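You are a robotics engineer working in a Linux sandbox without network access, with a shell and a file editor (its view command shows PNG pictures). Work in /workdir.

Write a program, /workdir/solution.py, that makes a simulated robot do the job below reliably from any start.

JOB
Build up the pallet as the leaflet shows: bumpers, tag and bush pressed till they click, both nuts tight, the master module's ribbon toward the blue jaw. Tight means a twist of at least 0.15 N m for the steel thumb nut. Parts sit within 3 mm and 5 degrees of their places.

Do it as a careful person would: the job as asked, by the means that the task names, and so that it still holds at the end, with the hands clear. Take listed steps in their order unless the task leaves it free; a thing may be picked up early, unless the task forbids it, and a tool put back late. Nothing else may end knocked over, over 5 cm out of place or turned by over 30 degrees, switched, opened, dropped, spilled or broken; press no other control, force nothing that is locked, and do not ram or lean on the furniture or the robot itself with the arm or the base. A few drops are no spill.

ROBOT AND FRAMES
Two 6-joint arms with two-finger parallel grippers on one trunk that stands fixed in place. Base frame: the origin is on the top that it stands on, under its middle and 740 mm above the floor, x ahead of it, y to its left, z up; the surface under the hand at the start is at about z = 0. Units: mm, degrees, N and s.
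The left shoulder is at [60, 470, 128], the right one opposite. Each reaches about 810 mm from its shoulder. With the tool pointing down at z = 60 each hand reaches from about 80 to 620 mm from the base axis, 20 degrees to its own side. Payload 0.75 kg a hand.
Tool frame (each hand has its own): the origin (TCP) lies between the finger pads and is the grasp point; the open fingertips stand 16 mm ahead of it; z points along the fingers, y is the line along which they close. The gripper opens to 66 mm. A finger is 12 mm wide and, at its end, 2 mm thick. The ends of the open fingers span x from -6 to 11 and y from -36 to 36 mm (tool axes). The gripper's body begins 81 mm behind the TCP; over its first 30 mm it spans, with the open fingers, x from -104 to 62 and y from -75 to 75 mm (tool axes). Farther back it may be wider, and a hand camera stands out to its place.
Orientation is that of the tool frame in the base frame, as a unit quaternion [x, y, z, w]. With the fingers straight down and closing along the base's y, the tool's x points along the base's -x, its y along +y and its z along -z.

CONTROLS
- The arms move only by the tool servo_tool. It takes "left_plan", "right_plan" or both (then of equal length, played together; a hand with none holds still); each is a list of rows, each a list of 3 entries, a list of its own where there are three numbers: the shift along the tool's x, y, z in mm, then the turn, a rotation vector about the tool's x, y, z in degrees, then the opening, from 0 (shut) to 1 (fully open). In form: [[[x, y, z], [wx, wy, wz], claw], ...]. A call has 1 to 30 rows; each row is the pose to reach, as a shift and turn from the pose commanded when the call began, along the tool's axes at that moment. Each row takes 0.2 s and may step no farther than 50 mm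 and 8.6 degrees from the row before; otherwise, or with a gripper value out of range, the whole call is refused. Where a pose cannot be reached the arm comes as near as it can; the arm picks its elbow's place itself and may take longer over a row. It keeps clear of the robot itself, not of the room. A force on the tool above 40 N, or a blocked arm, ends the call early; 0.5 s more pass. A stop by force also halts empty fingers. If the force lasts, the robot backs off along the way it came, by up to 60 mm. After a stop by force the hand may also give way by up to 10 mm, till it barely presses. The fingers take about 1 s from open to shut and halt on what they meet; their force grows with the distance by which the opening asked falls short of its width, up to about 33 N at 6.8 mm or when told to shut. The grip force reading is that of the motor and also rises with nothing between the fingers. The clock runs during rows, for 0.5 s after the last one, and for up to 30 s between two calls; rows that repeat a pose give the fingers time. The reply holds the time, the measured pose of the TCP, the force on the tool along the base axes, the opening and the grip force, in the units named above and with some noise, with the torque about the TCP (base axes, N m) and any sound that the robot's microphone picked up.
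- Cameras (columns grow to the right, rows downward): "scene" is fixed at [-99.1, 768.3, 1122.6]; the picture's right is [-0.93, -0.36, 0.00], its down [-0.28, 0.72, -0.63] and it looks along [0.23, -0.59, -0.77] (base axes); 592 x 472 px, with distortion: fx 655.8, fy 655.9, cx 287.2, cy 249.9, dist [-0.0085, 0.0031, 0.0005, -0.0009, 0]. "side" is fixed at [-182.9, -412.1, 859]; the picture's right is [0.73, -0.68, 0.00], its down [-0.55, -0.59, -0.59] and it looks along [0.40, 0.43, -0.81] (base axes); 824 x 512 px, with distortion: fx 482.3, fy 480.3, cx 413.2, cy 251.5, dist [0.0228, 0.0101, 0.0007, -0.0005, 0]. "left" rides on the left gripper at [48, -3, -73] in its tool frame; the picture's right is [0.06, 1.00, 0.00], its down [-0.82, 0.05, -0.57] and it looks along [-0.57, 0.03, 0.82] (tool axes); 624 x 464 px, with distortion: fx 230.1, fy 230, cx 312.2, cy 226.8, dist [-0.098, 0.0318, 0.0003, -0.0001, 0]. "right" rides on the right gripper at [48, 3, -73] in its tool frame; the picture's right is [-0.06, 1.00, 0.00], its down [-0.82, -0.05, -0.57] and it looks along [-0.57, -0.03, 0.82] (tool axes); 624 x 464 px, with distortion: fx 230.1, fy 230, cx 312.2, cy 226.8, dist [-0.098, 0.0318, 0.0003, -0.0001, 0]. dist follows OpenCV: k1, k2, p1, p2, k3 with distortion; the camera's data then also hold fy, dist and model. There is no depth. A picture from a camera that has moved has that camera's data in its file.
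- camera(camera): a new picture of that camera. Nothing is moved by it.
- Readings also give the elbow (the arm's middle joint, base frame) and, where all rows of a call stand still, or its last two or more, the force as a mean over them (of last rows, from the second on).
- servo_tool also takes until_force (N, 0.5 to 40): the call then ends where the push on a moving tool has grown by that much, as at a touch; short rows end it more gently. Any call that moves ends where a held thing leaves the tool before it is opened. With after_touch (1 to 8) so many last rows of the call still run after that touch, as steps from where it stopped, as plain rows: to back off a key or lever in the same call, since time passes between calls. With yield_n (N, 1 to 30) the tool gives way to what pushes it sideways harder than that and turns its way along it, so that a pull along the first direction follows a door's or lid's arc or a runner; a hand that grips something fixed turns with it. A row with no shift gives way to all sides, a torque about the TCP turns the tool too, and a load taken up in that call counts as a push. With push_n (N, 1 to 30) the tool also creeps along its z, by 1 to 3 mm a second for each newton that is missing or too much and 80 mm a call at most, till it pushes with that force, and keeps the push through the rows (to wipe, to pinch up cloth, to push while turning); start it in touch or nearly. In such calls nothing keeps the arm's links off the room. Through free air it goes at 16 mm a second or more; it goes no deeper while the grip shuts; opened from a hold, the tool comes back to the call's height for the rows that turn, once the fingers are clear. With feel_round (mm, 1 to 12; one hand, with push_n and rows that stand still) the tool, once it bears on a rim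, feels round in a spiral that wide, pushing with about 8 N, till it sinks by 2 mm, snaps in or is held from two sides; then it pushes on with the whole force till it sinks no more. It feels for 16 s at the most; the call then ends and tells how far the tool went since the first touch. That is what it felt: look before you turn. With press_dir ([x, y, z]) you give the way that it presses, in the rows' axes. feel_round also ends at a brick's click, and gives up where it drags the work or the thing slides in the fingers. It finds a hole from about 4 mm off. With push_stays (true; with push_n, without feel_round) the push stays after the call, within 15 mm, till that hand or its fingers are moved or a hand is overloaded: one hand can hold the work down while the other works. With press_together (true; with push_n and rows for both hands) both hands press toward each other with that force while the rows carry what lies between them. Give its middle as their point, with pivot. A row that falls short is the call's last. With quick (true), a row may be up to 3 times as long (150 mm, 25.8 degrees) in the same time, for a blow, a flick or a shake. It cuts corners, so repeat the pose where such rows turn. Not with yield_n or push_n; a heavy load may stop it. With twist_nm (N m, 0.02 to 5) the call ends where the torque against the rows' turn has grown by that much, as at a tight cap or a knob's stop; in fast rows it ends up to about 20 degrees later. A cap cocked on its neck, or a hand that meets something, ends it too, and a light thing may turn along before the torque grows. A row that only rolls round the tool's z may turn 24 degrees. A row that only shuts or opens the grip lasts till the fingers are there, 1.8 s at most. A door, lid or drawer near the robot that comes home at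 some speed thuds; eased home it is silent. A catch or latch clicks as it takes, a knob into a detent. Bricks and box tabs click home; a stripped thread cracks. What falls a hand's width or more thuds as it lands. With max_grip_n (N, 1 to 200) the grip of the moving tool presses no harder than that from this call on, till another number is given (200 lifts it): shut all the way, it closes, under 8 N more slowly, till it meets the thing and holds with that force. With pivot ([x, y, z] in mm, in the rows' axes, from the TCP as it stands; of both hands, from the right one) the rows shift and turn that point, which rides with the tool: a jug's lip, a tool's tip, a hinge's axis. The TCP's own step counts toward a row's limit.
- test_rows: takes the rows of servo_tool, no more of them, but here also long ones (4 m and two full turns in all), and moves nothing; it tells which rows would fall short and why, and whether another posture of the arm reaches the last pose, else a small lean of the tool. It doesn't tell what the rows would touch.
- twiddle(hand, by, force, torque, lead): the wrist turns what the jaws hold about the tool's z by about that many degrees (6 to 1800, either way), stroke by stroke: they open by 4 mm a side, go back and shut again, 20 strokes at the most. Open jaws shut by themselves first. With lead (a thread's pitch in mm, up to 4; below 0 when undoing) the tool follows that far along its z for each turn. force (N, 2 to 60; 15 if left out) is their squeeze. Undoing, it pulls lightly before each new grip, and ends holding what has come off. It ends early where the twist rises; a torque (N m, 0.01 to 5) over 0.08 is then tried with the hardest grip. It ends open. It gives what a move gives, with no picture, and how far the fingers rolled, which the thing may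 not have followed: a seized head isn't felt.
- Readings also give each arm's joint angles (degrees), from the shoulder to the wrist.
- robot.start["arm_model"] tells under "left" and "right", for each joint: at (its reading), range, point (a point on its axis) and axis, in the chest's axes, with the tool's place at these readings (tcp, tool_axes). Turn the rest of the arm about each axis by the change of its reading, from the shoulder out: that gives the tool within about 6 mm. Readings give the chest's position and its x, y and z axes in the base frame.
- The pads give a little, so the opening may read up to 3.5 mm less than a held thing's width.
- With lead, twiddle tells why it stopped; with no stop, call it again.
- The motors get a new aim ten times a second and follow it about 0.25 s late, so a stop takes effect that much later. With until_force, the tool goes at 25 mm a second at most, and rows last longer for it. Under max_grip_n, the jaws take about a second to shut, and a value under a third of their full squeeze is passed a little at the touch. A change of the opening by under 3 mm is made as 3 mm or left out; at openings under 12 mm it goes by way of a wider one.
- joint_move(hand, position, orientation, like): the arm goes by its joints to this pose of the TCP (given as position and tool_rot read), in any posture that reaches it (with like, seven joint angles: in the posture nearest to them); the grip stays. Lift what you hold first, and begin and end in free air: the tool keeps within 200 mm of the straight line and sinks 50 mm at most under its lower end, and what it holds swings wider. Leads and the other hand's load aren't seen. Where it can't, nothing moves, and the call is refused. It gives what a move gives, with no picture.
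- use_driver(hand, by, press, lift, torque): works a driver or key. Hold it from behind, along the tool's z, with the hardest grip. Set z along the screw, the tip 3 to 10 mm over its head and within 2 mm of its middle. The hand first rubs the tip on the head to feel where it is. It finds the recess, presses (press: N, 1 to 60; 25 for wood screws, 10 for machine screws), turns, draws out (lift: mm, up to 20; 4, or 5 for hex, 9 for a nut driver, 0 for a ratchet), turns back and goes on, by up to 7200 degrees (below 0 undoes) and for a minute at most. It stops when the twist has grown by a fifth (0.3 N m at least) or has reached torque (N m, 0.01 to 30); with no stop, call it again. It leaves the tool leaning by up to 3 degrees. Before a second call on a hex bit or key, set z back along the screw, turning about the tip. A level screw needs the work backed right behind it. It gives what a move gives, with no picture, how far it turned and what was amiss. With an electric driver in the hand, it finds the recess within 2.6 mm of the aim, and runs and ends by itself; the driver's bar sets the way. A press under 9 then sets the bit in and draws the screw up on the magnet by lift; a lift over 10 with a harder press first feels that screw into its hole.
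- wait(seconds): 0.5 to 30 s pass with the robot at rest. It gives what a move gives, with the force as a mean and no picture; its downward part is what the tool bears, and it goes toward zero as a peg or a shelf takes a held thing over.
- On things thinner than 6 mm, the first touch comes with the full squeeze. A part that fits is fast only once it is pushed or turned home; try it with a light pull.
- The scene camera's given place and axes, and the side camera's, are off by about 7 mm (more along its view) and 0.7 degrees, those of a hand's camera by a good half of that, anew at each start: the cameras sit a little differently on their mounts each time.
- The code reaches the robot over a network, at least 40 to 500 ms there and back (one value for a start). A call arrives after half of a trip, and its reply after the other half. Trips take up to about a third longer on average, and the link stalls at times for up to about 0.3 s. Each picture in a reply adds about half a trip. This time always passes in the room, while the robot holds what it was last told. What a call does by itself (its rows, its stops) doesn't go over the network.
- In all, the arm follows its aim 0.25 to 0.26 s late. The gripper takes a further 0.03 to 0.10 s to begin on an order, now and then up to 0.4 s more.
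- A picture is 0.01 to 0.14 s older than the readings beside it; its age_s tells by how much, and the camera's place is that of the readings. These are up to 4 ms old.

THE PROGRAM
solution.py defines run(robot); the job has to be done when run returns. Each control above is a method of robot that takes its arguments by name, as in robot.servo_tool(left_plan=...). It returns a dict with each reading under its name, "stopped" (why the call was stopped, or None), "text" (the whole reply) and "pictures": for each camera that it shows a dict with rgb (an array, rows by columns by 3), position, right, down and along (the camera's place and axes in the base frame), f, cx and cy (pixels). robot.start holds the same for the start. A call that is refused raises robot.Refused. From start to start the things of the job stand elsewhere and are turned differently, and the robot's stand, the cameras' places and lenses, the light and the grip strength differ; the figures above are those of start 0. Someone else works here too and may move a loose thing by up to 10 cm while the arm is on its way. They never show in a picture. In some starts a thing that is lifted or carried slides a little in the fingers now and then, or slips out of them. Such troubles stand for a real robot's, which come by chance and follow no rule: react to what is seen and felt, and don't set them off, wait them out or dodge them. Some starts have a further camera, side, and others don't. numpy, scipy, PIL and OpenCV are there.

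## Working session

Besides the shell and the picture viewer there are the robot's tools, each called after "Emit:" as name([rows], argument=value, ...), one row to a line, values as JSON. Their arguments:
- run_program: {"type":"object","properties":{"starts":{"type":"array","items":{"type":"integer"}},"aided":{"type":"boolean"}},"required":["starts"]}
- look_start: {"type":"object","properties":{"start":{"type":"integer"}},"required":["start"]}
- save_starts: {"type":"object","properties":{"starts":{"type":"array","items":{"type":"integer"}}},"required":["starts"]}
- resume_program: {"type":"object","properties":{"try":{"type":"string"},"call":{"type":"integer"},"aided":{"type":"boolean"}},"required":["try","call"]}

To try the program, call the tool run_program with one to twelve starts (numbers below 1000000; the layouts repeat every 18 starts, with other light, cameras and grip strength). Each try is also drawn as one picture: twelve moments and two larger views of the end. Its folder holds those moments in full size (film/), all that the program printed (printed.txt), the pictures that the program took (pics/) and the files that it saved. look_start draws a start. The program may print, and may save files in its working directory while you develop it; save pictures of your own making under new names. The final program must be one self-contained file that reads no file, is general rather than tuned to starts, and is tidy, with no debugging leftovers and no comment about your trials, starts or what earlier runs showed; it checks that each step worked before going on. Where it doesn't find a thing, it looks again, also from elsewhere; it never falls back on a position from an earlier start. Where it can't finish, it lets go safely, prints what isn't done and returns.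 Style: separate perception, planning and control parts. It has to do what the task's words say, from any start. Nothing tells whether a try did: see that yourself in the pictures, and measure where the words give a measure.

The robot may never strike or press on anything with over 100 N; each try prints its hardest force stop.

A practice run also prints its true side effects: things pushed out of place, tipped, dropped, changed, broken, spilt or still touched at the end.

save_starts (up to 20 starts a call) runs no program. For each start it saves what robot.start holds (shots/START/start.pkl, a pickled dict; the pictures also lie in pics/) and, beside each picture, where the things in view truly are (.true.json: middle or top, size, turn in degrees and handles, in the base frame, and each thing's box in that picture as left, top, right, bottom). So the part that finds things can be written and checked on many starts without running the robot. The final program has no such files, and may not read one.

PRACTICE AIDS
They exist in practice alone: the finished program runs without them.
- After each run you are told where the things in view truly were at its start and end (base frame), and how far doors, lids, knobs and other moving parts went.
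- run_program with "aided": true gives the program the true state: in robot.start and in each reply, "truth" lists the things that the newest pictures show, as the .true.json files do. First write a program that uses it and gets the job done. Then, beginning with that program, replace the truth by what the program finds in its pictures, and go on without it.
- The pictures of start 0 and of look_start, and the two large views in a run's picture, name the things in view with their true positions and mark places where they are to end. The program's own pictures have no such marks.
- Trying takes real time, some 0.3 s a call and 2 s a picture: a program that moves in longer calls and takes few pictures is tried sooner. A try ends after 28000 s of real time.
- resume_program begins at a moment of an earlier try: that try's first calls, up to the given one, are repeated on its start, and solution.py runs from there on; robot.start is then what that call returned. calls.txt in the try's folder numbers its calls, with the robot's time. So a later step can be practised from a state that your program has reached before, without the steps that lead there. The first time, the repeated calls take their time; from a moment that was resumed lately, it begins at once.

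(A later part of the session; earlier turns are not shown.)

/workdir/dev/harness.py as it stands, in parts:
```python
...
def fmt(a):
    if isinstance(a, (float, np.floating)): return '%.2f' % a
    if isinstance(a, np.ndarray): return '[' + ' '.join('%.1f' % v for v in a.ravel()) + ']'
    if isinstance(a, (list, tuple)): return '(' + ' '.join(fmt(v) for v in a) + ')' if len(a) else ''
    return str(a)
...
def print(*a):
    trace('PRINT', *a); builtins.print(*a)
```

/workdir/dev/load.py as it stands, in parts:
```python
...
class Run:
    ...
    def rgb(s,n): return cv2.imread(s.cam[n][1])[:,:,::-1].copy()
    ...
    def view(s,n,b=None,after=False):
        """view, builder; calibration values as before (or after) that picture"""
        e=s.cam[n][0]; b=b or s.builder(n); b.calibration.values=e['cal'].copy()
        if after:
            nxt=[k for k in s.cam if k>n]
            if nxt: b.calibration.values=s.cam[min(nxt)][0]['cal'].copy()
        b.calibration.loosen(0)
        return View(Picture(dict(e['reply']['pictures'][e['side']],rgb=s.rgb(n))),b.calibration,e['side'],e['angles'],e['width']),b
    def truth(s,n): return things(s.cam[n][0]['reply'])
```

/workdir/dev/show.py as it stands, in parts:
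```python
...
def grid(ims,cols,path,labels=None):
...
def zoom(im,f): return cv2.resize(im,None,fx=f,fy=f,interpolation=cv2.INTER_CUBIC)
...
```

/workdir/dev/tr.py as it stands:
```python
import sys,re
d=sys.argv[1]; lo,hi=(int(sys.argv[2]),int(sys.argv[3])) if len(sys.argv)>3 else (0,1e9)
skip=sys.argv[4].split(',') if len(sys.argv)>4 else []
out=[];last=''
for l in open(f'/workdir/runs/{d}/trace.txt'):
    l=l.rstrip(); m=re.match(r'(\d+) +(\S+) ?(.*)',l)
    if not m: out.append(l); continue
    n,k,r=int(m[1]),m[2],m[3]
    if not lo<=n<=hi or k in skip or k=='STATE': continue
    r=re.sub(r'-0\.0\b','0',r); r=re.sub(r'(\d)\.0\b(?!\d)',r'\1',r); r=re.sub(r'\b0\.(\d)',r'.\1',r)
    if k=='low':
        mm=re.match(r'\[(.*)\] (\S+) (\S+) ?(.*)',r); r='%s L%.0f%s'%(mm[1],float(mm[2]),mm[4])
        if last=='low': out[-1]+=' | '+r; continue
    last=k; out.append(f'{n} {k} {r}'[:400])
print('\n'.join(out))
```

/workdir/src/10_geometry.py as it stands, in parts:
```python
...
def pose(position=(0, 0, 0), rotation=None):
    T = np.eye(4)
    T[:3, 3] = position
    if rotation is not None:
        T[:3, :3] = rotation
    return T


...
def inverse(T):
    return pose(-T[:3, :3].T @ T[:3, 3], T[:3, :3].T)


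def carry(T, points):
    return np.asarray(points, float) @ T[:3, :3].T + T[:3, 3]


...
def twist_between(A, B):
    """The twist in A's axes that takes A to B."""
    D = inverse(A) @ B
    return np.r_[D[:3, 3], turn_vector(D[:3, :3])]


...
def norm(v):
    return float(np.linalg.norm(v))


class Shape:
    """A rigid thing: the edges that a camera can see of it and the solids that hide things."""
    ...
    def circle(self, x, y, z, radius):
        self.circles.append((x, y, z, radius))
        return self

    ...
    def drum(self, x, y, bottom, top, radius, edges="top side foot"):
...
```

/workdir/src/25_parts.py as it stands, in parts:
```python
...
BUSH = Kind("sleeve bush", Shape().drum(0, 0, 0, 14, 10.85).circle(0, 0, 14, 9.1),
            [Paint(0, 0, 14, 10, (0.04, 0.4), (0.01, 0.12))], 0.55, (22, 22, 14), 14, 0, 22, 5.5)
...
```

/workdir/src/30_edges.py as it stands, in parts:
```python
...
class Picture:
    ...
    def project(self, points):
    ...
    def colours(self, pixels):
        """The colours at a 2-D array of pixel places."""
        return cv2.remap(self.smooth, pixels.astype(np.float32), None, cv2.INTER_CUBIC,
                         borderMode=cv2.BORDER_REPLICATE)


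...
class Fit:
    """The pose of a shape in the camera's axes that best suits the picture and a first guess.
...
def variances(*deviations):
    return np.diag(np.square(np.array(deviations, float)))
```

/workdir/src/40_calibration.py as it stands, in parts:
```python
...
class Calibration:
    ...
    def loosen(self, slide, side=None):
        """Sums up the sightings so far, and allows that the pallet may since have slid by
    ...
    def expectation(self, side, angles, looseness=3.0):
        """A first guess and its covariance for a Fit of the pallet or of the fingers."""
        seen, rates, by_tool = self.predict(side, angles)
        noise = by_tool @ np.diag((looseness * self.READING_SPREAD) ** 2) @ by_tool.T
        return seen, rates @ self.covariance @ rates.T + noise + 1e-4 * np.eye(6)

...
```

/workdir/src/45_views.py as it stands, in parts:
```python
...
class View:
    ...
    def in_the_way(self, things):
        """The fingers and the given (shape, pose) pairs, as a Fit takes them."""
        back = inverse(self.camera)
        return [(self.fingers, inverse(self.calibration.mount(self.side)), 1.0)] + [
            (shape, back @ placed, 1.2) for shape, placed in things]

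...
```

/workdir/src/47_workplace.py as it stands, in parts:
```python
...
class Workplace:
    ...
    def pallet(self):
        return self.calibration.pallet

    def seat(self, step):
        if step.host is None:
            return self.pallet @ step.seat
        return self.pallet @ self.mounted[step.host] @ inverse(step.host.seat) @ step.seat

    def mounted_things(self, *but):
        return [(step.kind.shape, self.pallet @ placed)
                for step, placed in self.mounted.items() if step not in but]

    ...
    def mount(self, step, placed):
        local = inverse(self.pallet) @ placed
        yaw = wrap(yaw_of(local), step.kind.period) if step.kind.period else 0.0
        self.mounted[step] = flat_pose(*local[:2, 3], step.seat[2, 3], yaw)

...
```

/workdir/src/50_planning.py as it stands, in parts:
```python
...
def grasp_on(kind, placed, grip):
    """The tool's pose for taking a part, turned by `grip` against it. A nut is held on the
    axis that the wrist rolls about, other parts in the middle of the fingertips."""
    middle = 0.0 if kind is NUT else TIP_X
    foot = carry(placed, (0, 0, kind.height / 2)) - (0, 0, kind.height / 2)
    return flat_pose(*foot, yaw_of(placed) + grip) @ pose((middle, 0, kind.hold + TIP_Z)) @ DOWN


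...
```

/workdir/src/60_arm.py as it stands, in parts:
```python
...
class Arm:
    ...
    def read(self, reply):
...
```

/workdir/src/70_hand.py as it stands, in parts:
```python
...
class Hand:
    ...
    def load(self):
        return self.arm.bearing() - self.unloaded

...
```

View /workdir/start0/pics/000_left.png

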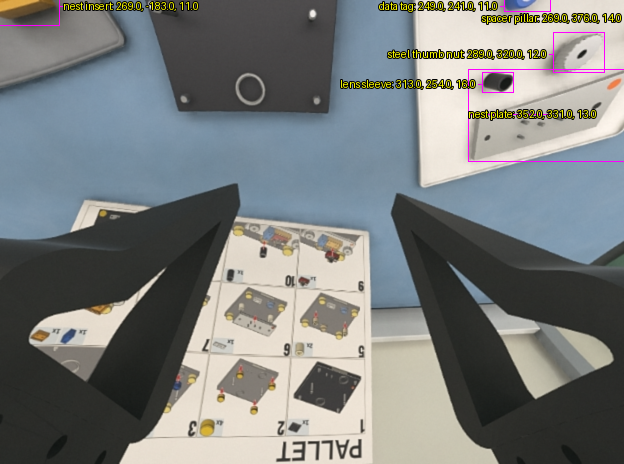

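```bash
cd /workdir; ls runs/019_start3 | head -20; cat runs/019_start3/printed.txt; cat dev/show.py; ls dev; cat dev/exp20.py; python3 dev/tr.py 019_start3 0 330 again,centre | cut -c1-260 | head -120
```

```text
calls.txt
film
film.png
log.pkl
pics
printed.txt
solution.py
states.pkl
trace.txt
Trying again: the sleeve bush at (0, 58) doesn't go in
Trying again: the lens sleeve at (0, 58) doesn't sit in its place
Trying again: the lens sleeve isn't where it was seen
Trying again: no lens sleeve is to be seen
Trying again: no lens sleeve is to be seen
Trying again: no lens sleeve is to be seen
Trying again: no lens sleeve is to be seen
Trying again: no lens sleeve is to be seen
Trying again: no lens sleeve is to be seen
Trying again: no lens sleeve is to be seen
Trying again: no lens sleeve is to be seen
Trying again: no lens sleeve is to be seen
Giving up: too many setbacks
Not done: lens sleeve at (0, 58)
import cv2,numpy as np
def grid(ims,cols,path,labels=None):
    h=max(i.shape[0] for i in ims); w=max(i.shape[1] for i in ims)
    rows=(len(ims)+cols-1)//cols
    G=np.zeros((rows*h,cols*w,3),np.uint8)
    for k,i in enumerate(ims):
        if i.ndim==2: i=np.dstack([i]*3)
        y,x=(k//cols)*h,(k%cols)*w
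        G[y:y+i.shape[0],x:x+i.shape[1]]=i
        if labels is not None: cv2.putText(G,str(labels[k]),(x+4,y+16),0,0.5,(255,0,255),1,cv2.LINE_AA)
    cv2.imwrite(path,G[:,:,::-1])
def zoom(im,f): return cv2.resize(im,None,fx=f,fy=f,interpolation=cv2.INTER_CUBIC)
COL=[(0,0,220),(220,0,0),(0,150,0),(200,0,200),(0,150,150),(120,120,0)]
def plot(series,w=260,h=220,title='',line=True):
    im=np.full((h,w,3),255,np.uint8)
    series=[(np.arange(len(s)),np.asarray(s,float)) if not isinstance(s,tuple) else (np.asarray(s[0],float),np.asarray(s[1],float)) for s in series]
    X=np.concatenate([s[0] for s in series]); Y=np.concatenate([s[1] for s in series])
    x0,x1,y0,y1=X.min(),X.max()+1e-9,Y.min(),Y.max()+1e-9
    f=lambda x,y:(int(35+(x-x0)/(x1-x0)*(w-42)),int(h-16-(y-y0)/(y1-y0)*(h-32)))
    st=10**np.floor(np.log10((y1-y0)/2)); st*= 5 if (y1-y0)/st>14 else (2 if (y1-y0)/st>7 else 1)
    for y in np.arange(np.ceil(y0/st),y1/st)*st:
        cv2.line(im,f(x0,y),f(x1,y),(215,215,215)); cv2.putText(im,f'{y:.3g}',(0,f(x0,y)[1]+4),0,.35,(0,0,0))
    cv2.putText(im,f'{x0:.3g}',(30,h-3),0,.35,(0,0,0)); cv2.putText(im,f'{x1:.3g}',(w-35,h-3),0,.35,(0,0,0)); cv2.putText(im,title,(40,11),0,.4,(0,0,0))
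    for k,(x,y) in enumerate(series):
        P=[f(a,b) for a,b in zip(x,y)]
        if line: cv2.polylines(im,[np.array(P)],False,COL[k%6],1,cv2.LINE_AA)
        for p in P: cv2.circle(im,p,2,COL[k%6],-1)
    return im
arm_fit.py
ba.py
ba0.pkl
ba0.py
base0.py
brief.py
build.sh
common.py
data15.py
det15.py
exp10.py
exp12.py
exp13.py
exp14.py
exp17.py
exp18.py
exp20.py
exp7.py
exp8.py
exp9.py
finger_fit.py
harness.py
kin0.py
lagfit.py
load.py
mounts.pkl
pallet_fit.py
palposes.pkl
parts_fit.py
parts_left.pkl
parts_right.pkl
peek.py
replay12.py
resume.py
show.py
stats15.py
test_pal.py
tr.py
def yaws(hand,step):
    hand.arm.robot.camera(camera='scene'); p=hand.workplace.seat(step)[:3,3]
    T=ROBOT.truth+things(hand.arm.robot.camera(camera=hand.arm.side))
    n=min([t for t in T if t['name']==NUT.name],key=lambda t:norm(np.array(t['centre'][:2])-p[:2])); pl=[t for t in T if t['name']==PLATE.name][0]
    return 'nut %d plate %d rel %d z %s'%(n['yaw'],pl['yaw'],wrap(n['yaw']-pl['yaw']),n['foot_top_z'][0])
def experiment(b):
    step=[s for s in b.stages[6] if s in b.workplace.mounted and s not in b.done][0]
    side,_=b.planner.stance(step); self=b.hand(side); arm=self.arm; kind=NUT; height=5.8
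    def grip(above=0.0,roll=-160):
        middle = self.workplace.seat(step)[:3, 3]
        middle[2] += max(height, 0) + kind.hold + 1.5 + TIP_Z + above
        return hand_pose(middle, arm.chain.heading(middle) - roll)
    self.travel(grip(25), kind.width + RELEASE_GAP); self.look_at(step)
    for _ in range(10):
        self.settle(grip()); arm.opening=0; arm.relax(); start=arm.rolled
        ok=arm.roll(self.SWING - arm.rolled, pace=12, twist_nm=0.08)
        height -= self.PITCH * (arm.rolled - start) / 360
        trace("stroke", ok, arm.rolled - start, arm.torque[2], arm.width, self.miss(grip())[0], yaws(self,step) if not ok else '')
        arm.relax(); arm.set_opening(37); arm.roll(-self.SWING - arm.rolled); self.look_at(step)
        if not ok and height<1: break
    for load in (0,6,12):
        self.settle(grip()); arm.opening=0; arm.relax(); b0=arm.bearing()
        for k in range(4):
            if arm.bearing()-b0>load-1.5: break
            arm.nudge((0,0,-(load-arm.bearing()+b0)/2))
        for k in range(7):
            arm.roll(3,pace=3); trace('  load',load,arm.rolled,'tq',arm.torque[2],'lag',(arm.angles-arm.aim)[5],'bear',arm.bearing()-b0,'w',arm.width,self.miss(grip())[0],yaws(self,step) if k%2==0 else '')
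        arm.relax(); arm.set_opening(37); arm.roll(-self.SWING - arm.rolled); self.look_at(step); trace(yaws(self,step))
    self.go(raised(arm.tool,30))
13 calibrated left 5 [.2 .1 -.2 -1.6 0 -1.6 -.1 .2 -3 -.3 -4.2 -.2 -.1 .4] [277.6 101.3 -89.8]
15 found ((bumper .90) (sleeve .89) (bumper .89) (ta tag .87) ( plate .82) (pillar .78) (mb nut .62))
17 found ((sleeve .92) (bumper .84) (ta tag .82) (bumper .80) ( plate .75) (pillar .68) (mb nut .67))
29 calibrated right 5 [-.2 0 .1 -.3 1.1 2.6 -.1 .2 -4.3 4.5 5 0 -.2 .5] [273.7 98.6 -90.3]
31 found ((mb nut .94) (target .92) (insert .91) (pillar .88) ( block .88) (module .53))
33 found ((target .96) (mb nut .95) (insert .91) ( block .91) (pillar .78))
33 loose ((target [236.6 -95.1 2.3] .96) (mb nut [248.2 -200.4 -.8] .95) (insert [305.1 -103.2 3.5] .91) ( block [313.1 -172.8 2.8] .91) (pillar [254.9 -260.1 2.7] .78) (module [319.6 -239.2 3.3] .53) (sleeve [307.7 356 .9] .92) (bumper [268.9 497.8 2] .84) (t
33 ===== left corner bumper at (-66, -66) [268.9 497.8 2] 8.71
39 low -.1 -.5 1.6 0 L0 | .1 .1 .2 0 L0
41 closed 23.00 [.3 .3 1.1 -.5 .2 0]
46 held (.76 .76) 87 [-.2 .1 1.6 -.2 -1.1 0]
49 held (.76 .63) 87 [-.3 .1 1.7 .3 -.4 0]
49 low .2 .7 7.6 .1 L0 | .2 .1 5 0 L-0 | -.1 -.2 3 0 L0 | -.3 0 1 0 L-1 | -.2 -.1 -.3 -.1 L-1 | -.2 -.1 10.7 -.1 L-1 | -.2 -.1 6.9 -.2 L1 | 0 -.7 6.5 -.3 L14 | 0 -.2 5.4 0 L22(snap)
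60 at seat ((.90 83 [.1 .3 .5 .7 .1 0]) (.91 77 [.1 .2 .3 .5 0 0]))
60 TRUTH [.4 1.2] (14.00 28.00) 0 -87.00
60 ===== left corner bumper at (66, -66) [257.1 440.5 .7] 9.06
65 low .6 -.5 1.9 -.2 L0 | -.6 .2 -.4 .2 L1
67 closed 22.70 [0 -.8 1.1 0 .2 -.3]
71 held (.84 .85) 85 [-.4 .1 2.1 -.2 -1.3 0]
74 held (.86 .85) 85 [-.7 .1 2.3 -.4 -.1 0]
74 low .7 .6 7.5 .1 L-0 | .1 .3 6.1 0 L1 | -.2 -.6 4.8 0 L1 | -.4 -.1 2.2 -.1 L1 | -.3 -.2 -.2 -.1 L2 | -.3 -.2 10.8 -.1 L2 | -.1 -.4 7.2 -.1 L4 | .1 -.1 6.3 0 L11(snap)
84 at seat ((.93 56 [-.3 0 .2 .3 .3 0]) (.94 59 [-.3 .1 .3 .6 .1 0]))
84 TRUTH [1.2 1] (14.00 28.00) 0 -117.00
86 found ((bumper .87))
86 ===== right corner bumper at (66, 66) [184 -209.8 1.8] 18.05
92 low 2 -.6 2.4 -.3 L0 | .4 -.2 .8 -.1 L-0 | -.1 .4 -1.3 0 L-1
95 closed 22.70 [.5 -.2 1.9 0 .1 0]
98 held (.88 .61) 87 [.5 -.1 2.6 0 .5 0]
101 held (.89 .89) 89 [.5 -.1 2.7 -.1 .6 0]
101 low .2 .8 16.1 .1 L0 | .1 .4 13.2 .1 L0 | -.5 -.5 10.4 -.2 L0 | -.2 -.3 9.8 -.4 L0 | .1 .6 9.6 -.1 L0 | .1 .4 8.1 0 L1 | 0 .2 4.6 0 L-0 | -.3 0 2.5 0 L1 | .1 .5 1.9 .3 L2 | -.3 .1 -1 .2 L2 | -.3 .1 10 .2 L2 | .3 .3 8.7 .1 L3 | .1 .5 7.4 .2 L6 | 0 .5 7.3 .1
118 REPLY servo_tool {'heard': 'pop'}
120 at seat ((.88 84 [.1 -.1 .8 -.7 .2 0]) (.89 84 [.1 -.2 1 -.7 .2 0]))
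120 TRUTH [1.6 1.4] (15.00 29.00) 0 -85.00
122 found 
125 found 
127 found 
129 found 
131 found 
133 found 
135 found 
137 found 
139 found 
142 found ((bumper .89))
142 ===== right (relay [158 48]) [190.6 -268.5 1.5] 18.74
147 low -.1 0 2.2 -.1 L0 | .2 .5 -.8 .2 L-1
149 closed 22.70 [.3 -.3 1.4 -.1 -.1 -.3]
153 held (.78 .78) 90 [.4 0 1.9 0 -.4 0]
154 low -1.2 1.1 24.7 .2 L0 | 1.4 -.5 20.8 .2 L-1 | 1 -.2 18.7 .2 L-1 | -.4 -.2 15.9 -.4 L-0 | -.5 -.2 15.6 -.2 L8
161 ===== left corner bumper at (-66, 66) [157.5 47.8 .6] 9.88
168 low .1 -.1 1.9 -.1 L0 | .2 -.1 -.6 -.1 L-0
170 closed 23.00 [-.2 .2 2 -.2 -.1 .1]
174 held (.86 .85) 87 [-.5 .1 1.9 0 .9 0]
177 held (.85 .85) 87 [-.5 .1 1.9 -.2 1 0]
177 low .9 .5 7.8 .3 L-0 | -.4 .2 5.9 .2 L-1 | -.2 -.3 3.7 .1 L-2 | -.1 -.6 .7 .1 L-2 | .3 -.3 -.6 -.2 L-1 | .3 -.3 10.4 -.2 L-1 | 0 .1 7.1 -.2 L-0 | .1 -.1 6.6 -.2 L8 | .1 -.3 5.8 -.2 L15(snap)
188 at seat ((.93 83 [.2 -.1 .4 0 -.1 0]) (.93 83 [.3 -.1 .5 .2 -.3 0]))
188 TRUTH [-.4 1] (14.00 28.00) 0 -54.00
188 ===== right switch target at (26, -58) [236.6 -95.1 2.3] 25.51
195 low .6 1.5 2.2 .2 L0 | 0 0 -.8 0 L-0
197 closed 13.00 [.2 .9 2.1 0 -.1 0]
202 held (.86 .86) 94 [0 0 2.2 .3 -.6 .2]
205 held (.85 .85) 93 [0 0 2.3 .3 -.5 .2]
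205 low .4 -1.6 3.7 -.3 L-0 | -.6 -.4 -1.8 -.1 L-0 | -.6 -.4 9.2 -.1 L-0 | -.3 -.6 7 0 L-1 | -.1 -.1 5.8 0 L3 | -.1 .1 5.8 -.1 L5 | -.1 .1 5.8 -.1 L6
214 at seat ((.96 80 [-.3 -.3 -.3 .3 .1 -.1]) (.96 80 [-.3 -.2 -.3 .4 .2 -.1]))
214 TRUTH [1 .9] (14.00 26.00) 0 90.00
214 ===== left data tag at (-26, -58) [245.7 379.5 4.1] 9.24
221 low .5 .7 2.6 .5 L0 | -.6 -.2 .4 .1 L0
223 closed 22.30 [.3 1.3 .8 .2 -.1 .3]
228 held (.84 .83) 161 [0 .2 .8 .3 .2 0]
231 held (.83 .84) 161 [0 .2 1 .3 -.4 0]
231 low .7 1.8 7.8 0 L-0 | -.1 1 5.2 -.4 L1 | -.8 .8 3.1 -.3 L2 | -.4 0 2.7 .2 L11 | -.4 0 2.7 .4 L8 | -.3 0 2.7 0 L7
241 held (.82 .82) 160 [-.7 .2 -.1 .4 .9 0]
241 low 1.3 .1 7 .1 L0 | .8 .1 3.5 .2 L-0 | -.3 -.1 2 .2 L-1 | 0 -.2 .4 .1 L10(snap) | 0 -.2 6.3 .1 L10 | .3 -.4 6.1 0 L18 | .3 -.4 6.1 0 L16 | .3 -.4 6.1 0 L18
251 at seat ((.87 121 [-.1 -.2 .4 -.6 .5 0]) (.87 121 [-.2 -.2 .4 -.7 .7 0]))
251 TRUTH [.3 1.4] (14.00 27.00) 0 -41.00
254 found 
256 found 
258 found 
260 found 
262 found 
264 found 
266 found 
268 found ((e bush .68))
268 ===== right (relay [158 48]) [177.9 -148.4 .6] 21.25
274 low .7 .4 2.2 .2 L0 | -.9 1.5 .2 .4 L-0
276 closed 20.50 [1.3 -1.4 1.7 .1 0 -.3]
280 held (.68 .68) 140 [1 0 1.3 -.1 1.4 0]
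281 low -.8 .3 23.8 0 L0 | -.1 -.1 21.9 -.1 L-0 | .1 .1 19.8 -.1 L-1 | .3 .4 16.9 -.1 L-0 | .1 -.4 14.2 0 L6
288 ===== left sleeve bush at (0, 58) [158.1 47.6 -.8] 9.22
295 low 1.7 1.2 2.1 .3 L0 | .8 .6 .3 .1 L-1
297 closed 20.90 [.1 1 1.6 -.2 .1 .1]
301 held (.62 .62) 133 [.2 .1 2.3 -.4 -3.1 0]
304 held (.60 .60) 136 [.1 0 2.8 -.8 -3.4 0]
304 low -.8 .4 7.3 -.2 L-0 | -1.4 .9 3.8 .2 L0 | -1.3 .8 3.7 .2 L6 | .6 0 2.5 -.2 L4 | .7 -.1 2.5 -.2 L11 | .7 -.3 2.4 0 L12
314 held (.62 .62) 135 [-.1 0 3 -.4 -3.2 0]
314 low .1 1.5 6 0 L0 | -.1 .2 3.5 .2 L0 | -.2 .2 2.8 .1 L6 | -.2 .2 2.8 0 L9 | -.2 .1 2.8 0 L7
323 held (.60 .60) 137 [-.1 0 3.1 -.4 -3.3 0]
323 low -.7 1.3 5.1 0 L0 | -.7 .4 2.9 .1 L3 | -.6 .4 2.9 0 L6 | -.5 .3 2.9 -.1 L8 | -.4 .1 2.9 -.1 L7
```

```bash
cd /workdir; for d in 019_start0 019_start1 019_start2 019_start3 016_start0 016_start1; do echo $d; grep -n "=====.*\(bush\|sleeve\|module\)" runs/$d/trace.txt | cut -c1-100; done; python3 dev/tr.py 019_start3 900 1010 centre,found | cut -c1-300
```

```text
019_start0
177:255 ===== right sleeve bush at (0, 58) [147.3 -249.4 1.9] 9.39
210:293 ===== right finish sleeve bush at (0, 58)
019_start1
202:299 ===== left sleeve bush at (0, 58) [157.8 50.2 -0.8] 9.19
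282:416 ===== left sleeve bush at (0, 58) [157.9 50.1 3.0] 9.19
307:446 ===== left finish sleeve bush at (0, 58)
680:989 ===== left master module at (-11.75, 0) [157.4 47.5 1.0] 9.17
703:1018 ===== left lens sleeve at (0, 58) [287.7 286.3 1.2] 8.37
719:1044 ===== left lens sleeve at (0, 58) [287.2 285.5 2.9] 7.59
740:1066 ===== left lens sleeve at (0, 58) [329.7 132.3 27.3] 13.44
019_start2
136:199 ===== right sleeve bush at (0, 58) [194.0 -254.0 1.6] 9.19
163:234 ===== right finish sleeve bush at (0, 58)
019_start3
190:288 ===== left sleeve bush at (0, 58) [158.1 47.6 -0.8] 9.22
269:404 ===== left sleeve bush at (0, 58) [158.8 48.1 4.8] 9.22
292:432 ===== left finish sleeve bush at (0, 58)
604:892 ===== left master module at (-11.75, 0) [158.3 48.9 1.9] 10.33
630:925 ===== left lens sleeve at (0, 58) [307.7 356.0 0.9] 8.45
653:950 ===== left lens sleeve at (0, 58) [327.5 100.1 27.5] 13.21
016_start0
156:234 ===== right sleeve bush at (0, 58) [146.9 -249.5 1.8] 10.35
016_start1
178:273 ===== left sleeve bush at (0, 58) [157.9 48.9 -0.4] 9.19
900 again master module .68 134 [-.2 -.5 .1 .3 -.1 -.1]
901 low .2 .2 2.3 -.1 L0 | .2 .4 -.4 -.1 L0
903 closed 20.90 [.4 -.5 1 .1 -.2 .1]
908 held (.62 .62) 152 [-.8 .2 -.4 -.4 .9 .1]
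908 host .95 25 [-1.1 -1 0 0 0 0]
911 held (.60 .60) 152 [-.9 .3 -.6 -.3 .7 0]
911 host .94 29 [-1.1 -.8 0 0 0 -.5]
911 low .2 1.5 5.5 .1 L0 | -1.4 .9 4.2 -.1 L-1 | -.3 -.1 3.6 -.4 L-0 | .7 .6 2.6 .1 L1 | 1.6 -.8 1 .1 L1 | 1.6 -1 .7 .1 L6 | 1.6 -1.3 .5 .1 L8 | 1.4 -1.3 .6 -.1 L5 | 0 -.7 .6 -.2 L5 | -.3 -.3 .6 -.2 L6 | -.3 -.3 6.3 -.2 L6 | -.4 .1 6.2 .2 L6
925 host .94 63 [-1 -1 0 0 0 .1]
925 at seat ((.44 108 [-.2 -1 .9 .4 1.7 2.9]) (.47 122 [.7 -1 8.2 -.8 4.7 -.6]))
925 TRUTH [-1.1 2.5] (52.00 79.00) 0 -88.00
925 ===== left lens sleeve at (0, 58) [307.7 356 .9] 8.45
928 again lens sleeve .91 47 [1 -3.1 .8 0 .5 0]
930 again lens sleeve .86 66 [-.1 .1 .8 0 .2 0]
931 low -.1 1.1 2.4 -.1 L0 | -.3 .7 -.1 -.2 L0
933 closed 13.70 [.7 .6 .9 -.1 .3 .2]
937 held (.71 .73) 52 [-.3 .1 2 .2 -.5 0]
937 host .49 78 [.1 -.4 0 0 0 0]
940 held (.51 .63) 48 [-1.9 .5 -.3 .2 11.3 0]
940 host .59 57 [0 -.6 -.1 0 0 0]
940 low -1.8 -.4 4.6 .1 L0 | -1 .8 2.5 .3 L0 | .3 0 1.5 .2 L4 | .1 -.1 1.3 -.3 L6 | .1 -.1 1.3 -.2 L7 | 0 -.2 1.2 -.2 L8 | 0 -.2 14.2 -.2 L8 | -.2 -.2 14.1 -.2 L6
950 host .56 65 [.1 -.3 0 0 0 0]
950 at seat ((.44 29 [0 -2.2 -.6 3.5 .1 0]) (.63 34 [1.7 -3.6 10.5 6.8 -1.7 0]))
950 TRUTH [-.1 2.2] (17.00 40.00) 0 -105.00
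950 PRINT Trying again: the lens sleeve at (0, 58) doesn't sit in its place
950 ===== left lens sleeve at (0, 58) [327.5 100.1 27.5] 13.21
953 again lens sleeve .62 42 [.9 -.6 3.2 .1 -1.8 0]
955 again lens sleeve .54 58 [.7 -2.4 -.7 -.9 -.2 0]
955 PRINT Trying again: the lens sleeve isn't where it was seen
987 PRINT Trying again: no lens sleeve is to be seen
```

```bash
cd /workdir; cat > /tmp/v1.py <<'E'
exec(open('/workdir/dev/load.py').read())
ims=[];lab=[]
def gam(im,g=0.5): return (255*(im/255.)**g).astype(np.uint8)
for d,ns in (('019_start3',(301,304,937,940,950)),('019_start1',(1031,1034,1044))):
    R=Run(d)
    for n in ns:
        n=min(R.cam,key=lambda k:abs(k-n)); ims.append(gam(zoom(R.rgb(n)[120:260,240:380].copy(),2.7),0.6)); lab.append(d[-1]+':%d'%n)
grid(ims,4,'/tmp/a.png',lab)
E
python3 /tmp/v1.py
```

```text
(no output)
```

View /tmp/a.png

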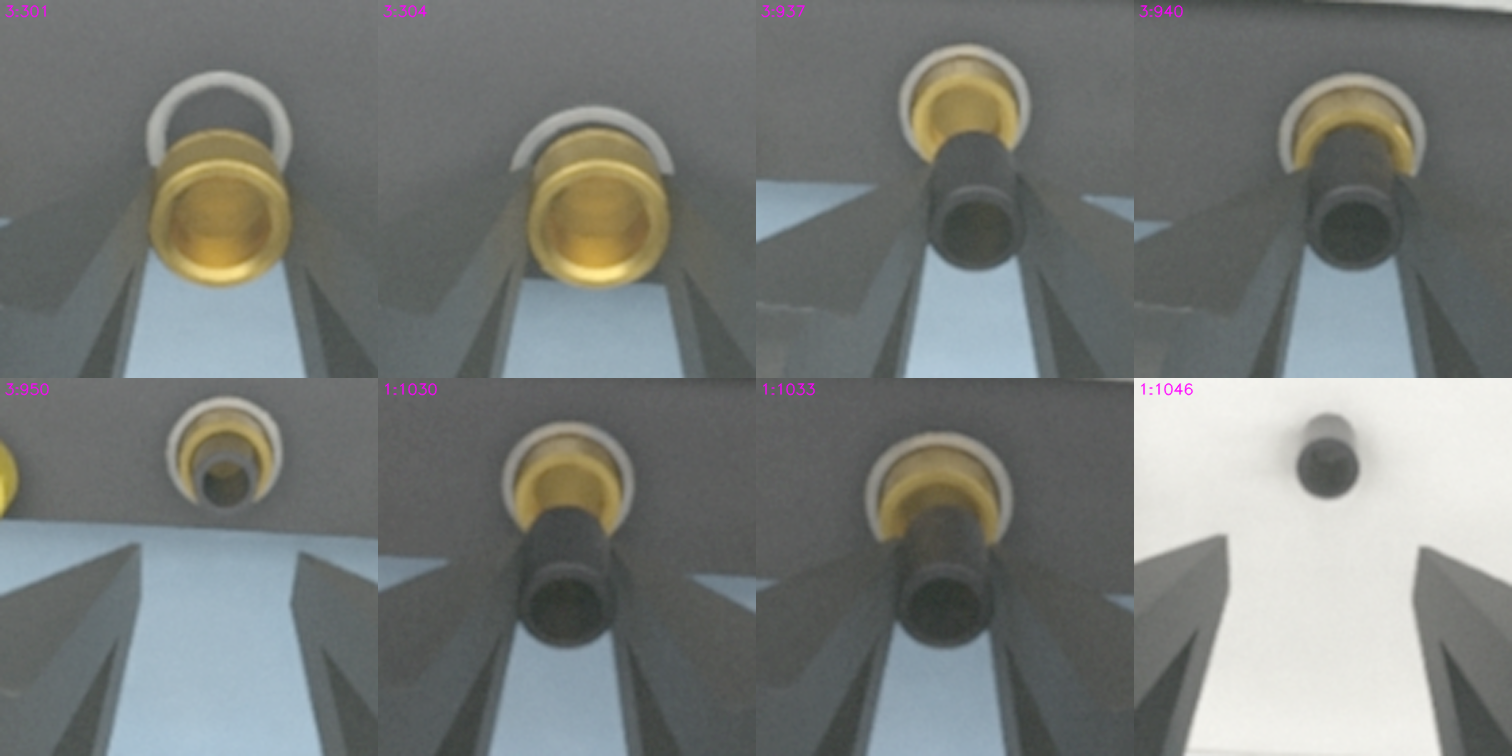

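```bash
cd /workdir; cat > dev/rings.py <<'E'
# radial profiles of a round part at a known pose: for a circle at height z, contrast vs radius, by azimuth sector relative to the camera
exec(open('/workdir/dev/load.py').read())
def scan(pic,P,zs,rs,sector):
    eye=inverse(P)[:3,3]; b=np.arctan2(eye[1],eye[0]); a=b+np.radians(np.linspace(*sector,25))
    out=np.zeros((len(zs),len(rs)))
    for i,z in enumerate(zs):
        for j,r in enumerate(rs):
            px=[pic.project(carry(P,np.c_[q*np.cos(a),q*np.sin(a),np.full(len(a),z)])) for q in (r-.12,r+.12)]
            c=[pic.colours(p[None])[0] for p in px]
            out[i,j]=np.linalg.norm((c[1]-c[0]).mean(0))/np.linalg.norm(px[1]-px[0],axis=1).mean()
    return out
def peaks1(v,rs,least=2.5):
    return ' '.join('%.2f(%d)'%(rs[k],v[k]) for k in range(1,len(v)-1) if v[k]>v[k-1] and v[k]>=v[k+1] and v[k]>least)
E
cat > /tmp/v2.py <<'E'
exec(open('/workdir/dev/rings.py').read())
rs=np.arange(5,13,.05)
for d,ns in (('019_start3',(433,437,445,450,937,940)),('019_start1',(450,460,1030)),('019_start0',(295,305,310)),('019_start2',(237,245,250))):
    R=Run(d)
    for n in sorted({min(R.cam,key=lambda k:abs(k-n)) for n in ns}):
        v,b=R.view(n); w=b.workplace; w.calibration.loosen(3)
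        f=Fit(v.picture,w.base_shape,*w.calibration.expectation(v.side,v.angles),v.in_the_way(w.mounted_things()))
        t=[t for t in R.truth(n) if t['name']==BUSH.name]
        if not t: continue
        z=t[0]['foot_top_z'][0]; P=f.pose@pose((0,58,z)); eye=inverse(P)[:3,3]
        print(d,n,'z',z,'eye',np.hypot(*eye[:2]).round(),eye[2].round(),'sup %.2f'%f.support)
        for nm,s in (('near',(-35,35)),('l',(60,120)),('r',(-120,-60)),('far',(145,215))):
            print('   ',nm,peaks1(scan(v.picture,P,[14],rs,s)[0],rs))
E
python3 /tmp/v2.py
```

```text
019_start3 432 z 15.0 eye 44.0 135.0 sup 0.82
    near 7.35(5) 8.70(31) 8.80(31) 10.95(21)
    l 6.60(6) 7.85(27) 11.40(30)
    r 5.15(5) 5.25(5) 5.40(5) 5.65(6) 7.85(26) 8.30(21) 10.80(33)
    far 5.35(5) 6.05(2) 7.60(25) 7.70(26) 7.85(26) 9.65(23) 11.50(50)
019_start3 434 z 15.0 eye 49.0 128.0 sup 0.83
    near 7.40(4) 8.50(30) 8.65(30) 9.90(11) 11.00(19)
    l 6.55(4) 8.00(28) 9.40(9) 9.55(9) 9.65(9) 9.75(9) 9.90(8) 10.00(8) 11.15(16) 12.90(4)
    r 5.85(4) 6.20(4) 7.55(24) 7.70(24) 8.90(12) 10.90(31) 12.65(3)
    far 5.10(6) 5.35(5) 5.60(5) 5.70(5) 7.60(31) 9.45(28) 9.55(28) 9.90(29) 10.30(25) 10.65(31) 11.25(46) 11.35(46)
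019_start3 446 z 14.0 eye 341.0 145.0 sup 0.00
    near 
    l 
    r 
    far 
019_start3 448 z 14.0 eye 337.0 108.0 sup 0.00
    near 
    l 
    r 
    far 
019_start3 937 z 14.0 eye 47.0 139.0 sup 0.87
    near 9.00(24) 11.30(16)
    l 5.20(5) 5.30(5) 5.40(5) 6.30(2) 6.45(2) 7.70(16) 7.95(18) 8.40(14) 8.55(14) 9.15(11) 11.00(29) 11.10(30) 11.25(29) 12.40(7) 12.55(7) 12.65(7)
    r 5.05(3) 5.75(4) 7.50(21) 7.80(21) 8.55(16) 8.80(15) 9.10(17) 11.05(27) 11.20(27)
    far 
019_start3 940 z 14.0 eye 47.0 122.0 sup 0.81
    near 8.75(31) 10.25(11) 11.50(8) 12.05(7)
    l 7.65(5) 8.10(6) 8.65(8) 9.10(10) 9.95(5) 10.95(6) 12.15(10)
    r 5.55(3) 6.05(3) 7.10(4) 9.05(14) 10.20(11) 11.35(17)
    far 5.30(8) 5.80(5) 6.55(5) 7.15(7) 7.65(6) 8.20(4) 8.80(2)
019_start1 448 z 15.0 eye 46.0 126.0 sup 0.83
    near 8.65(15) 8.95(15) 9.60(12) 9.90(12) 11.15(14) 12.65(6)
    l 6.40(3) 7.80(26) 11.30(22)
    r 5.25(4) 5.70(3) 6.20(2) 7.75(18) 9.25(5) 10.90(26)
    far 5.05(5) 5.60(4) 7.45(25) 9.65(22) 9.75(22) 10.35(22) 11.45(40) 11.55(40)
019_start1 460 z 14.0 eye 275.0 146.0 sup 0.00
    near 
    l 
    r 
    far 
019_start1 1030 z 14.0 eye 49.0 138.0 sup 0.84
    near 8.80(20) 9.05(21) 11.25(13)
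    l 5.10(2) 5.65(5) 5.75(5) 6.30(8) 6.90(11) 7.35(13) 7.55(12) 7.75(13) 7.85(13) 7.95(12) 8.35(12) 8.70(11) 8.95(12) 10.95(23) 11.10(22)
    r 7.65(18) 8.05(19) 8.60(15) 9.10(11) 11.15(20) 11.30(20) 12.65(7)
    far 
019_start0 295 z 15.0 eye 46.0 118.0 sup 0.84
    near 5.05(4) 7.70(5) 8.70(28) 10.15(23) 10.90(32) 12.50(5)
    l 5.85(3) 6.50(4) 7.50(22) 8.90(6) 10.90(38) 11.85(10)
    r 5.45(2) 5.90(2) 7.95(28) 9.30(10) 11.10(29) 12.45(4)
    far 5.50(7) 6.45(2) 6.55(2) 7.70(36) 9.40(43) 11.20(63) 12.20(8) 12.30(8)
019_start0 306 z 14.0 eye 47.0 109.0 sup 0.82
    near 5.25(3) 8.00(8) 8.90(26) 9.65(3) 10.35(38) 11.10(37) 12.60(6) 12.70(6) 12.90(7)
    l 5.40(6) 5.80(4) 5.90(4) 7.70(32) 9.15(9) 11.10(40) 11.95(6)
    r 5.15(7) 5.50(6) 6.00(4) 6.70(5) 7.70(36) 7.80(36) 9.10(11) 11.05(34)
    far 5.10(5) 7.50(43) 9.30(50) 11.05(65) 12.85(18)
019_start0 310 z 14.0 eye 311.0 139.0 sup 0.00
    near 
    l 
    r 
    far 
019_start2 236 z 15.0 eye 45.0 110.0 sup 0.87
    near 5.30(3) 8.05(8) 9.05(35) 10.45(20) 11.30(23)
    l 5.70(2) 6.50(5) 6.60(5) 7.65(22) 7.75(23) 9.10(9) 9.20(9) 9.75(5) 11.00(40) 12.45(4)
    r 6.75(2) 7.75(17) 7.85(17) 7.95(16) 8.60(5) 9.20(16) 11.25(26)
    far 5.10(6) 5.60(5) 7.25(43) 9.30(46) 9.90(26) 11.00(57) 12.75(24)
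019_start2 245 z 14.0 eye 43.0 98.0 sup 0.88
    near 7.80(8) 8.75(31) 10.20(24) 11.00(27)
    l 5.35(6) 5.75(4) 7.70(31) 8.80(5) 9.10(5) 11.00(33) 12.40(3)
    r 5.30(5) 5.60(5) 6.15(5) 6.55(5) 7.80(25) 9.00(18) 11.05(35) 12.70(5)
    far 7.45(49) 9.40(46) 11.20(57) 12.55(22)
019_start2 250 z 14.0 eye 357.0 93.0 sup 0.46
    near 5.05(22) 5.20(21) 5.35(16) 5.55(14) 5.70(13) 5.85(10) 6.00(5) 6.15(3) 6.25(4) 6.45(6) 6.60(11) 6.75(13) 6.90(16) 7.05(19) 7.25(22) 7.35(23) 7.50(26) 7.65(28) 7.80(31) 7.95(32) 8.10(35) 8.25(33) 8.50(34) 8.65(35) 8.80(34) 8.95(34) 9.10(33) 9.25(34) 9.40(33) 9.60(32) 9.70(31) 9.80(33) 9.95(30) 10.10(28) 10.25(28) 10.40(26) 10.55(24) 10.75(23) 10.90(22) 11.10(20) 11.25(20) 11.40(19) 11.55(17) 11.70(15) 11.80(15) 12.00(13) 12.15(12) 12.30(11) 12.40(10) 12.60(9)
    l 6.80(38) 7.05(42) 7.40(43) 7.55(44) 7.85(49) 8.00(50) 8.10(51) 8.40(45) 8.75(37) 9.05(37) 9.20(38) 9.35(39) 10.10(25) 11.95(15) 12.35(15)
    r 5.65(16) 5.80(17) 6.20(14) 6.30(14) 6.40(13) 6.50(13) 6.85(19) 7.00(19) 7.20(20) 7.30(20) 7.45(19) 7.60(20) 7.90(21) 8.30(24) 8.40(24) 8.75(23) 8.95(21) 9.05(21) 9.35(19) 9.50(18) 10.30(8) 10.55(11) 11.00(15) 11.15(16) 11.85(22) 11.95(22) 12.60(16)
    far 5.10(32) 5.25(34) 5.45(36) 5.60(37) 5.80(37) 5.90(39) 6.00(37) 6.10(41) 6.25(42) 6.40(43) 6.60(42) 6.70(43) 6.90(41) 7.05(40) 7.20(40) 7.40(40) 7.60(39) 7.70(39) 7.85(37) 8.05(38) 8.20(39) 8.35(37) 8.50(35) 8.65(35) 8.80(35) 8.95(32) 9.10(31) 9.25(33) 9.40(29) 9.55(28) 9.70(26) 9.80(28) 9.95(26) 10.15(25) 10.35(26) 10.55(23) 10.70(26) 10.85(23) 11.00(23) 11.15(21) 11.30(20) 11.45(20) 11.60(21) 11.75(21) 11.90(22) 12.05(19) 12.20(19) 12.35(18) 12.55(17) 12.65(17) 12.80(17)
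```

```bash
cd /workdir; cat > /tmp/v3.py <<'E'
exec(open('/workdir/dev/rings.py').read())
import re
rs=np.arange(4,13,.05)
def tool_at(R,b,n,side):
    e=[e for e in R.log if e['n']==n][0]; arm=b.hands[side].arm; arm.read(e['reply']); return arm.tool
top=Shape().drum(0,0,0,14,11.1,"top").circle(0,0,13.2,7.85)
full=Shape().drum(0,0,0,14,11.1,"top").circle(0,0,13.2,7.85).circle(0,0,0.4,10.9)
for d in ('019_start3','019_start1','019_start0','019_start2','016_start0','016_start1'):
    R=Run(d); L=R.lines
    i=[k for k,(n,l) in enumerate(L) if '=====' in l and 'bush at' in l and 'finish' not in l][0]
    hs=[k for k in range(i,len(L)) if ' held ' in L[k][1]][:2]
    k=hs[1]+1
    while 'low' in L[k][1] and k<hs[1]+9: k+=1
    stall=L[k-1][0]; print(d,L[k-1][1])
    for h in hs:
        n=L[h][0]; v,b=R.view(n,after=False); v2,b2=R.view(L[hs[1]][0],after=True)
        T=tool_at(R,b2,stall,v.side); seat=b2.workplace.pallet@pose((0,58,15))
        meant=inverse(grasp_on(BUSH,np.eye(4),0)); H=meant.copy(); H[:3,3]=carry(inverse(T),seat[:3,3])
        P=inverse(b2.calibration.mount(v.side))@H
        out=[]
        for sh in (BUSH.shape,top,full):
            f=Fit(v.picture,sh,P,variances(1.5,1,2,1,3,.1),v.in_the_way([])); out.append('%.2f '%f.support+fmt(twist_between(P,f.pose)[:5]))
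        f=Fit(v.picture,top,P,variances(1,1,.1,.1,.1,.1),v.in_the_way([]))
        print('  ',n,fmt(twist_between(meant,H)[:3]),*out,'foot',peaks1(scan(v.picture,f.pose,[0],rs[100:],(-25,25))[0],rs[100:],8))
E
python3 /tmp/v3.py
```

```text
019_start3 309   low [0.7 -0.3 2.4 -0.0] 11.53 6.71
   301 [-0.6 0.2 1.4] 0.62 [0.7 -0.2 1.1 -0.4 -3.0] 0.90 [0.5 -0.2 0.3 -0.5 -0.4] 0.90 [0.5 -0.2 0.3 -0.5 -0.4] foot 9.35(21) 10.35(36)
   304 [-0.6 0.2 1.4] 0.61 [0.6 -0.3 1.4 -0.8 -3.3] 0.78 [0.6 -0.0 0.3 0.1 -0.7] 0.78 [0.6 -0.0 0.3 0.1 -0.7] foot 9.40(22) 10.55(50) 12.05(50)
019_start1 320   low [0.1 -0.7 1.9 0.2] 6.83 -33.54
   312 [-0.2 0.7 1.6] 0.58 [0.4 -0.6 0.1 0.1 -2.8] 0.93 [0.3 -0.6 -0.9 -0.1 -0.4] 0.93 [0.3 -0.6 -0.9 -0.1 -0.4] foot 9.15(15) 9.25(15) 10.30(31)
   315 [-0.2 0.7 1.6] 0.55 [0.0 -0.7 1.0 -0.1 -3.1] 0.75 [0.2 -0.6 -0.5 -0.1 -0.8] 0.75 [0.2 -0.6 -0.5 -0.1 -0.8] foot 9.25(8) 10.40(48) 12.20(45) 12.45(46)
019_start0 276   low [0.5 0.1 1.0 0.0] 10.07 5.55
   266 [0.3 -0.0 1.2] 0.66 [0.8 0.1 -0.5 0.2 -2.4] 0.92 [-0.1 0.1 -0.5 0.1 1.1] 0.92 [-0.1 0.1 -0.5 0.1 1.1] foot 9.45(52) 10.15(67)
   269 [0.3 -0.0 1.2] 0.62 [-0.2 -0.1 0.7 -0.7 -0.9] 0.95 [0.8 0.0 -1.2 -0.0 -0.8] 0.95 [0.8 0.0 -1.2 -0.0 -0.8] foot 9.50(49) 10.05(41) 10.65(51) 11.45(50)
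019_start2 223   low [0.7 0.0 1.0 0.0] 5.41 6.49
   213 [0.7 -0.0 1.4] 0.61 [0.6 -0.1 -0.1 -0.2 -2.8] 0.91 [0.2 0.0 -0.7 0.2 -0.1] 0.91 [0.2 0.0 -0.7 0.2 -0.1] foot 9.20(33) 10.25(42)
   216 [0.7 -0.0 1.4] 0.63 [0.7 0.0 -0.1 0.2 -3.2] 0.87 [0.2 0.0 -0.7 0.2 0.0] 0.87 [0.2 0.0 -0.7 0.2 0.0] foot 9.20(36) 10.25(50) 11.40(48) 12.75(31)
016_start0 256   low [0.1 0.5 1.2 0.1] 6.63 4.67
   246 [0.3 -0.4 1.0] 0.67 [0.4 0.5 -0.1 0.3 -2.4] 0.94 [-0.2 0.4 -0.4 -0.1 0.6] 0.94 [-0.2 0.4 -0.4 -0.1 0.6] foot 9.45(35) 10.20(52)
   249 [0.3 -0.4 1.0] 0.69 [0.1 0.5 0.2 0.4 -2.0] 0.93 [-0.1 0.3 -0.7 -0.3 0.2] 0.93 [-0.1 0.3 -0.7 -0.3 0.2] foot 9.55(36) 10.45(72)
016_start1 295   low [0.6 -0.4 7.5 0.0] 12.20 8.36
   286 [-0.7 0.3 1.3] 0.58 [0.4 -0.3 0.2 -0.2 -2.7] 0.92 [0.1 -0.3 -0.4 -0.3 0.3] 0.92 [0.1 -0.3 -0.4 -0.3 0.3] foot 9.15(12) 10.30(28)
   289 [-0.7 0.3 1.3] 0.49 [-1.2 -0.0 2.2 0.9 -0.1] 0.75 [0.4 -0.2 -0.5 0.1 -0.7] 0.75 [0.4 -0.2 -0.5 0.1 -0.7] foot 9.15(12) 10.30(34) 11.40(42)
```

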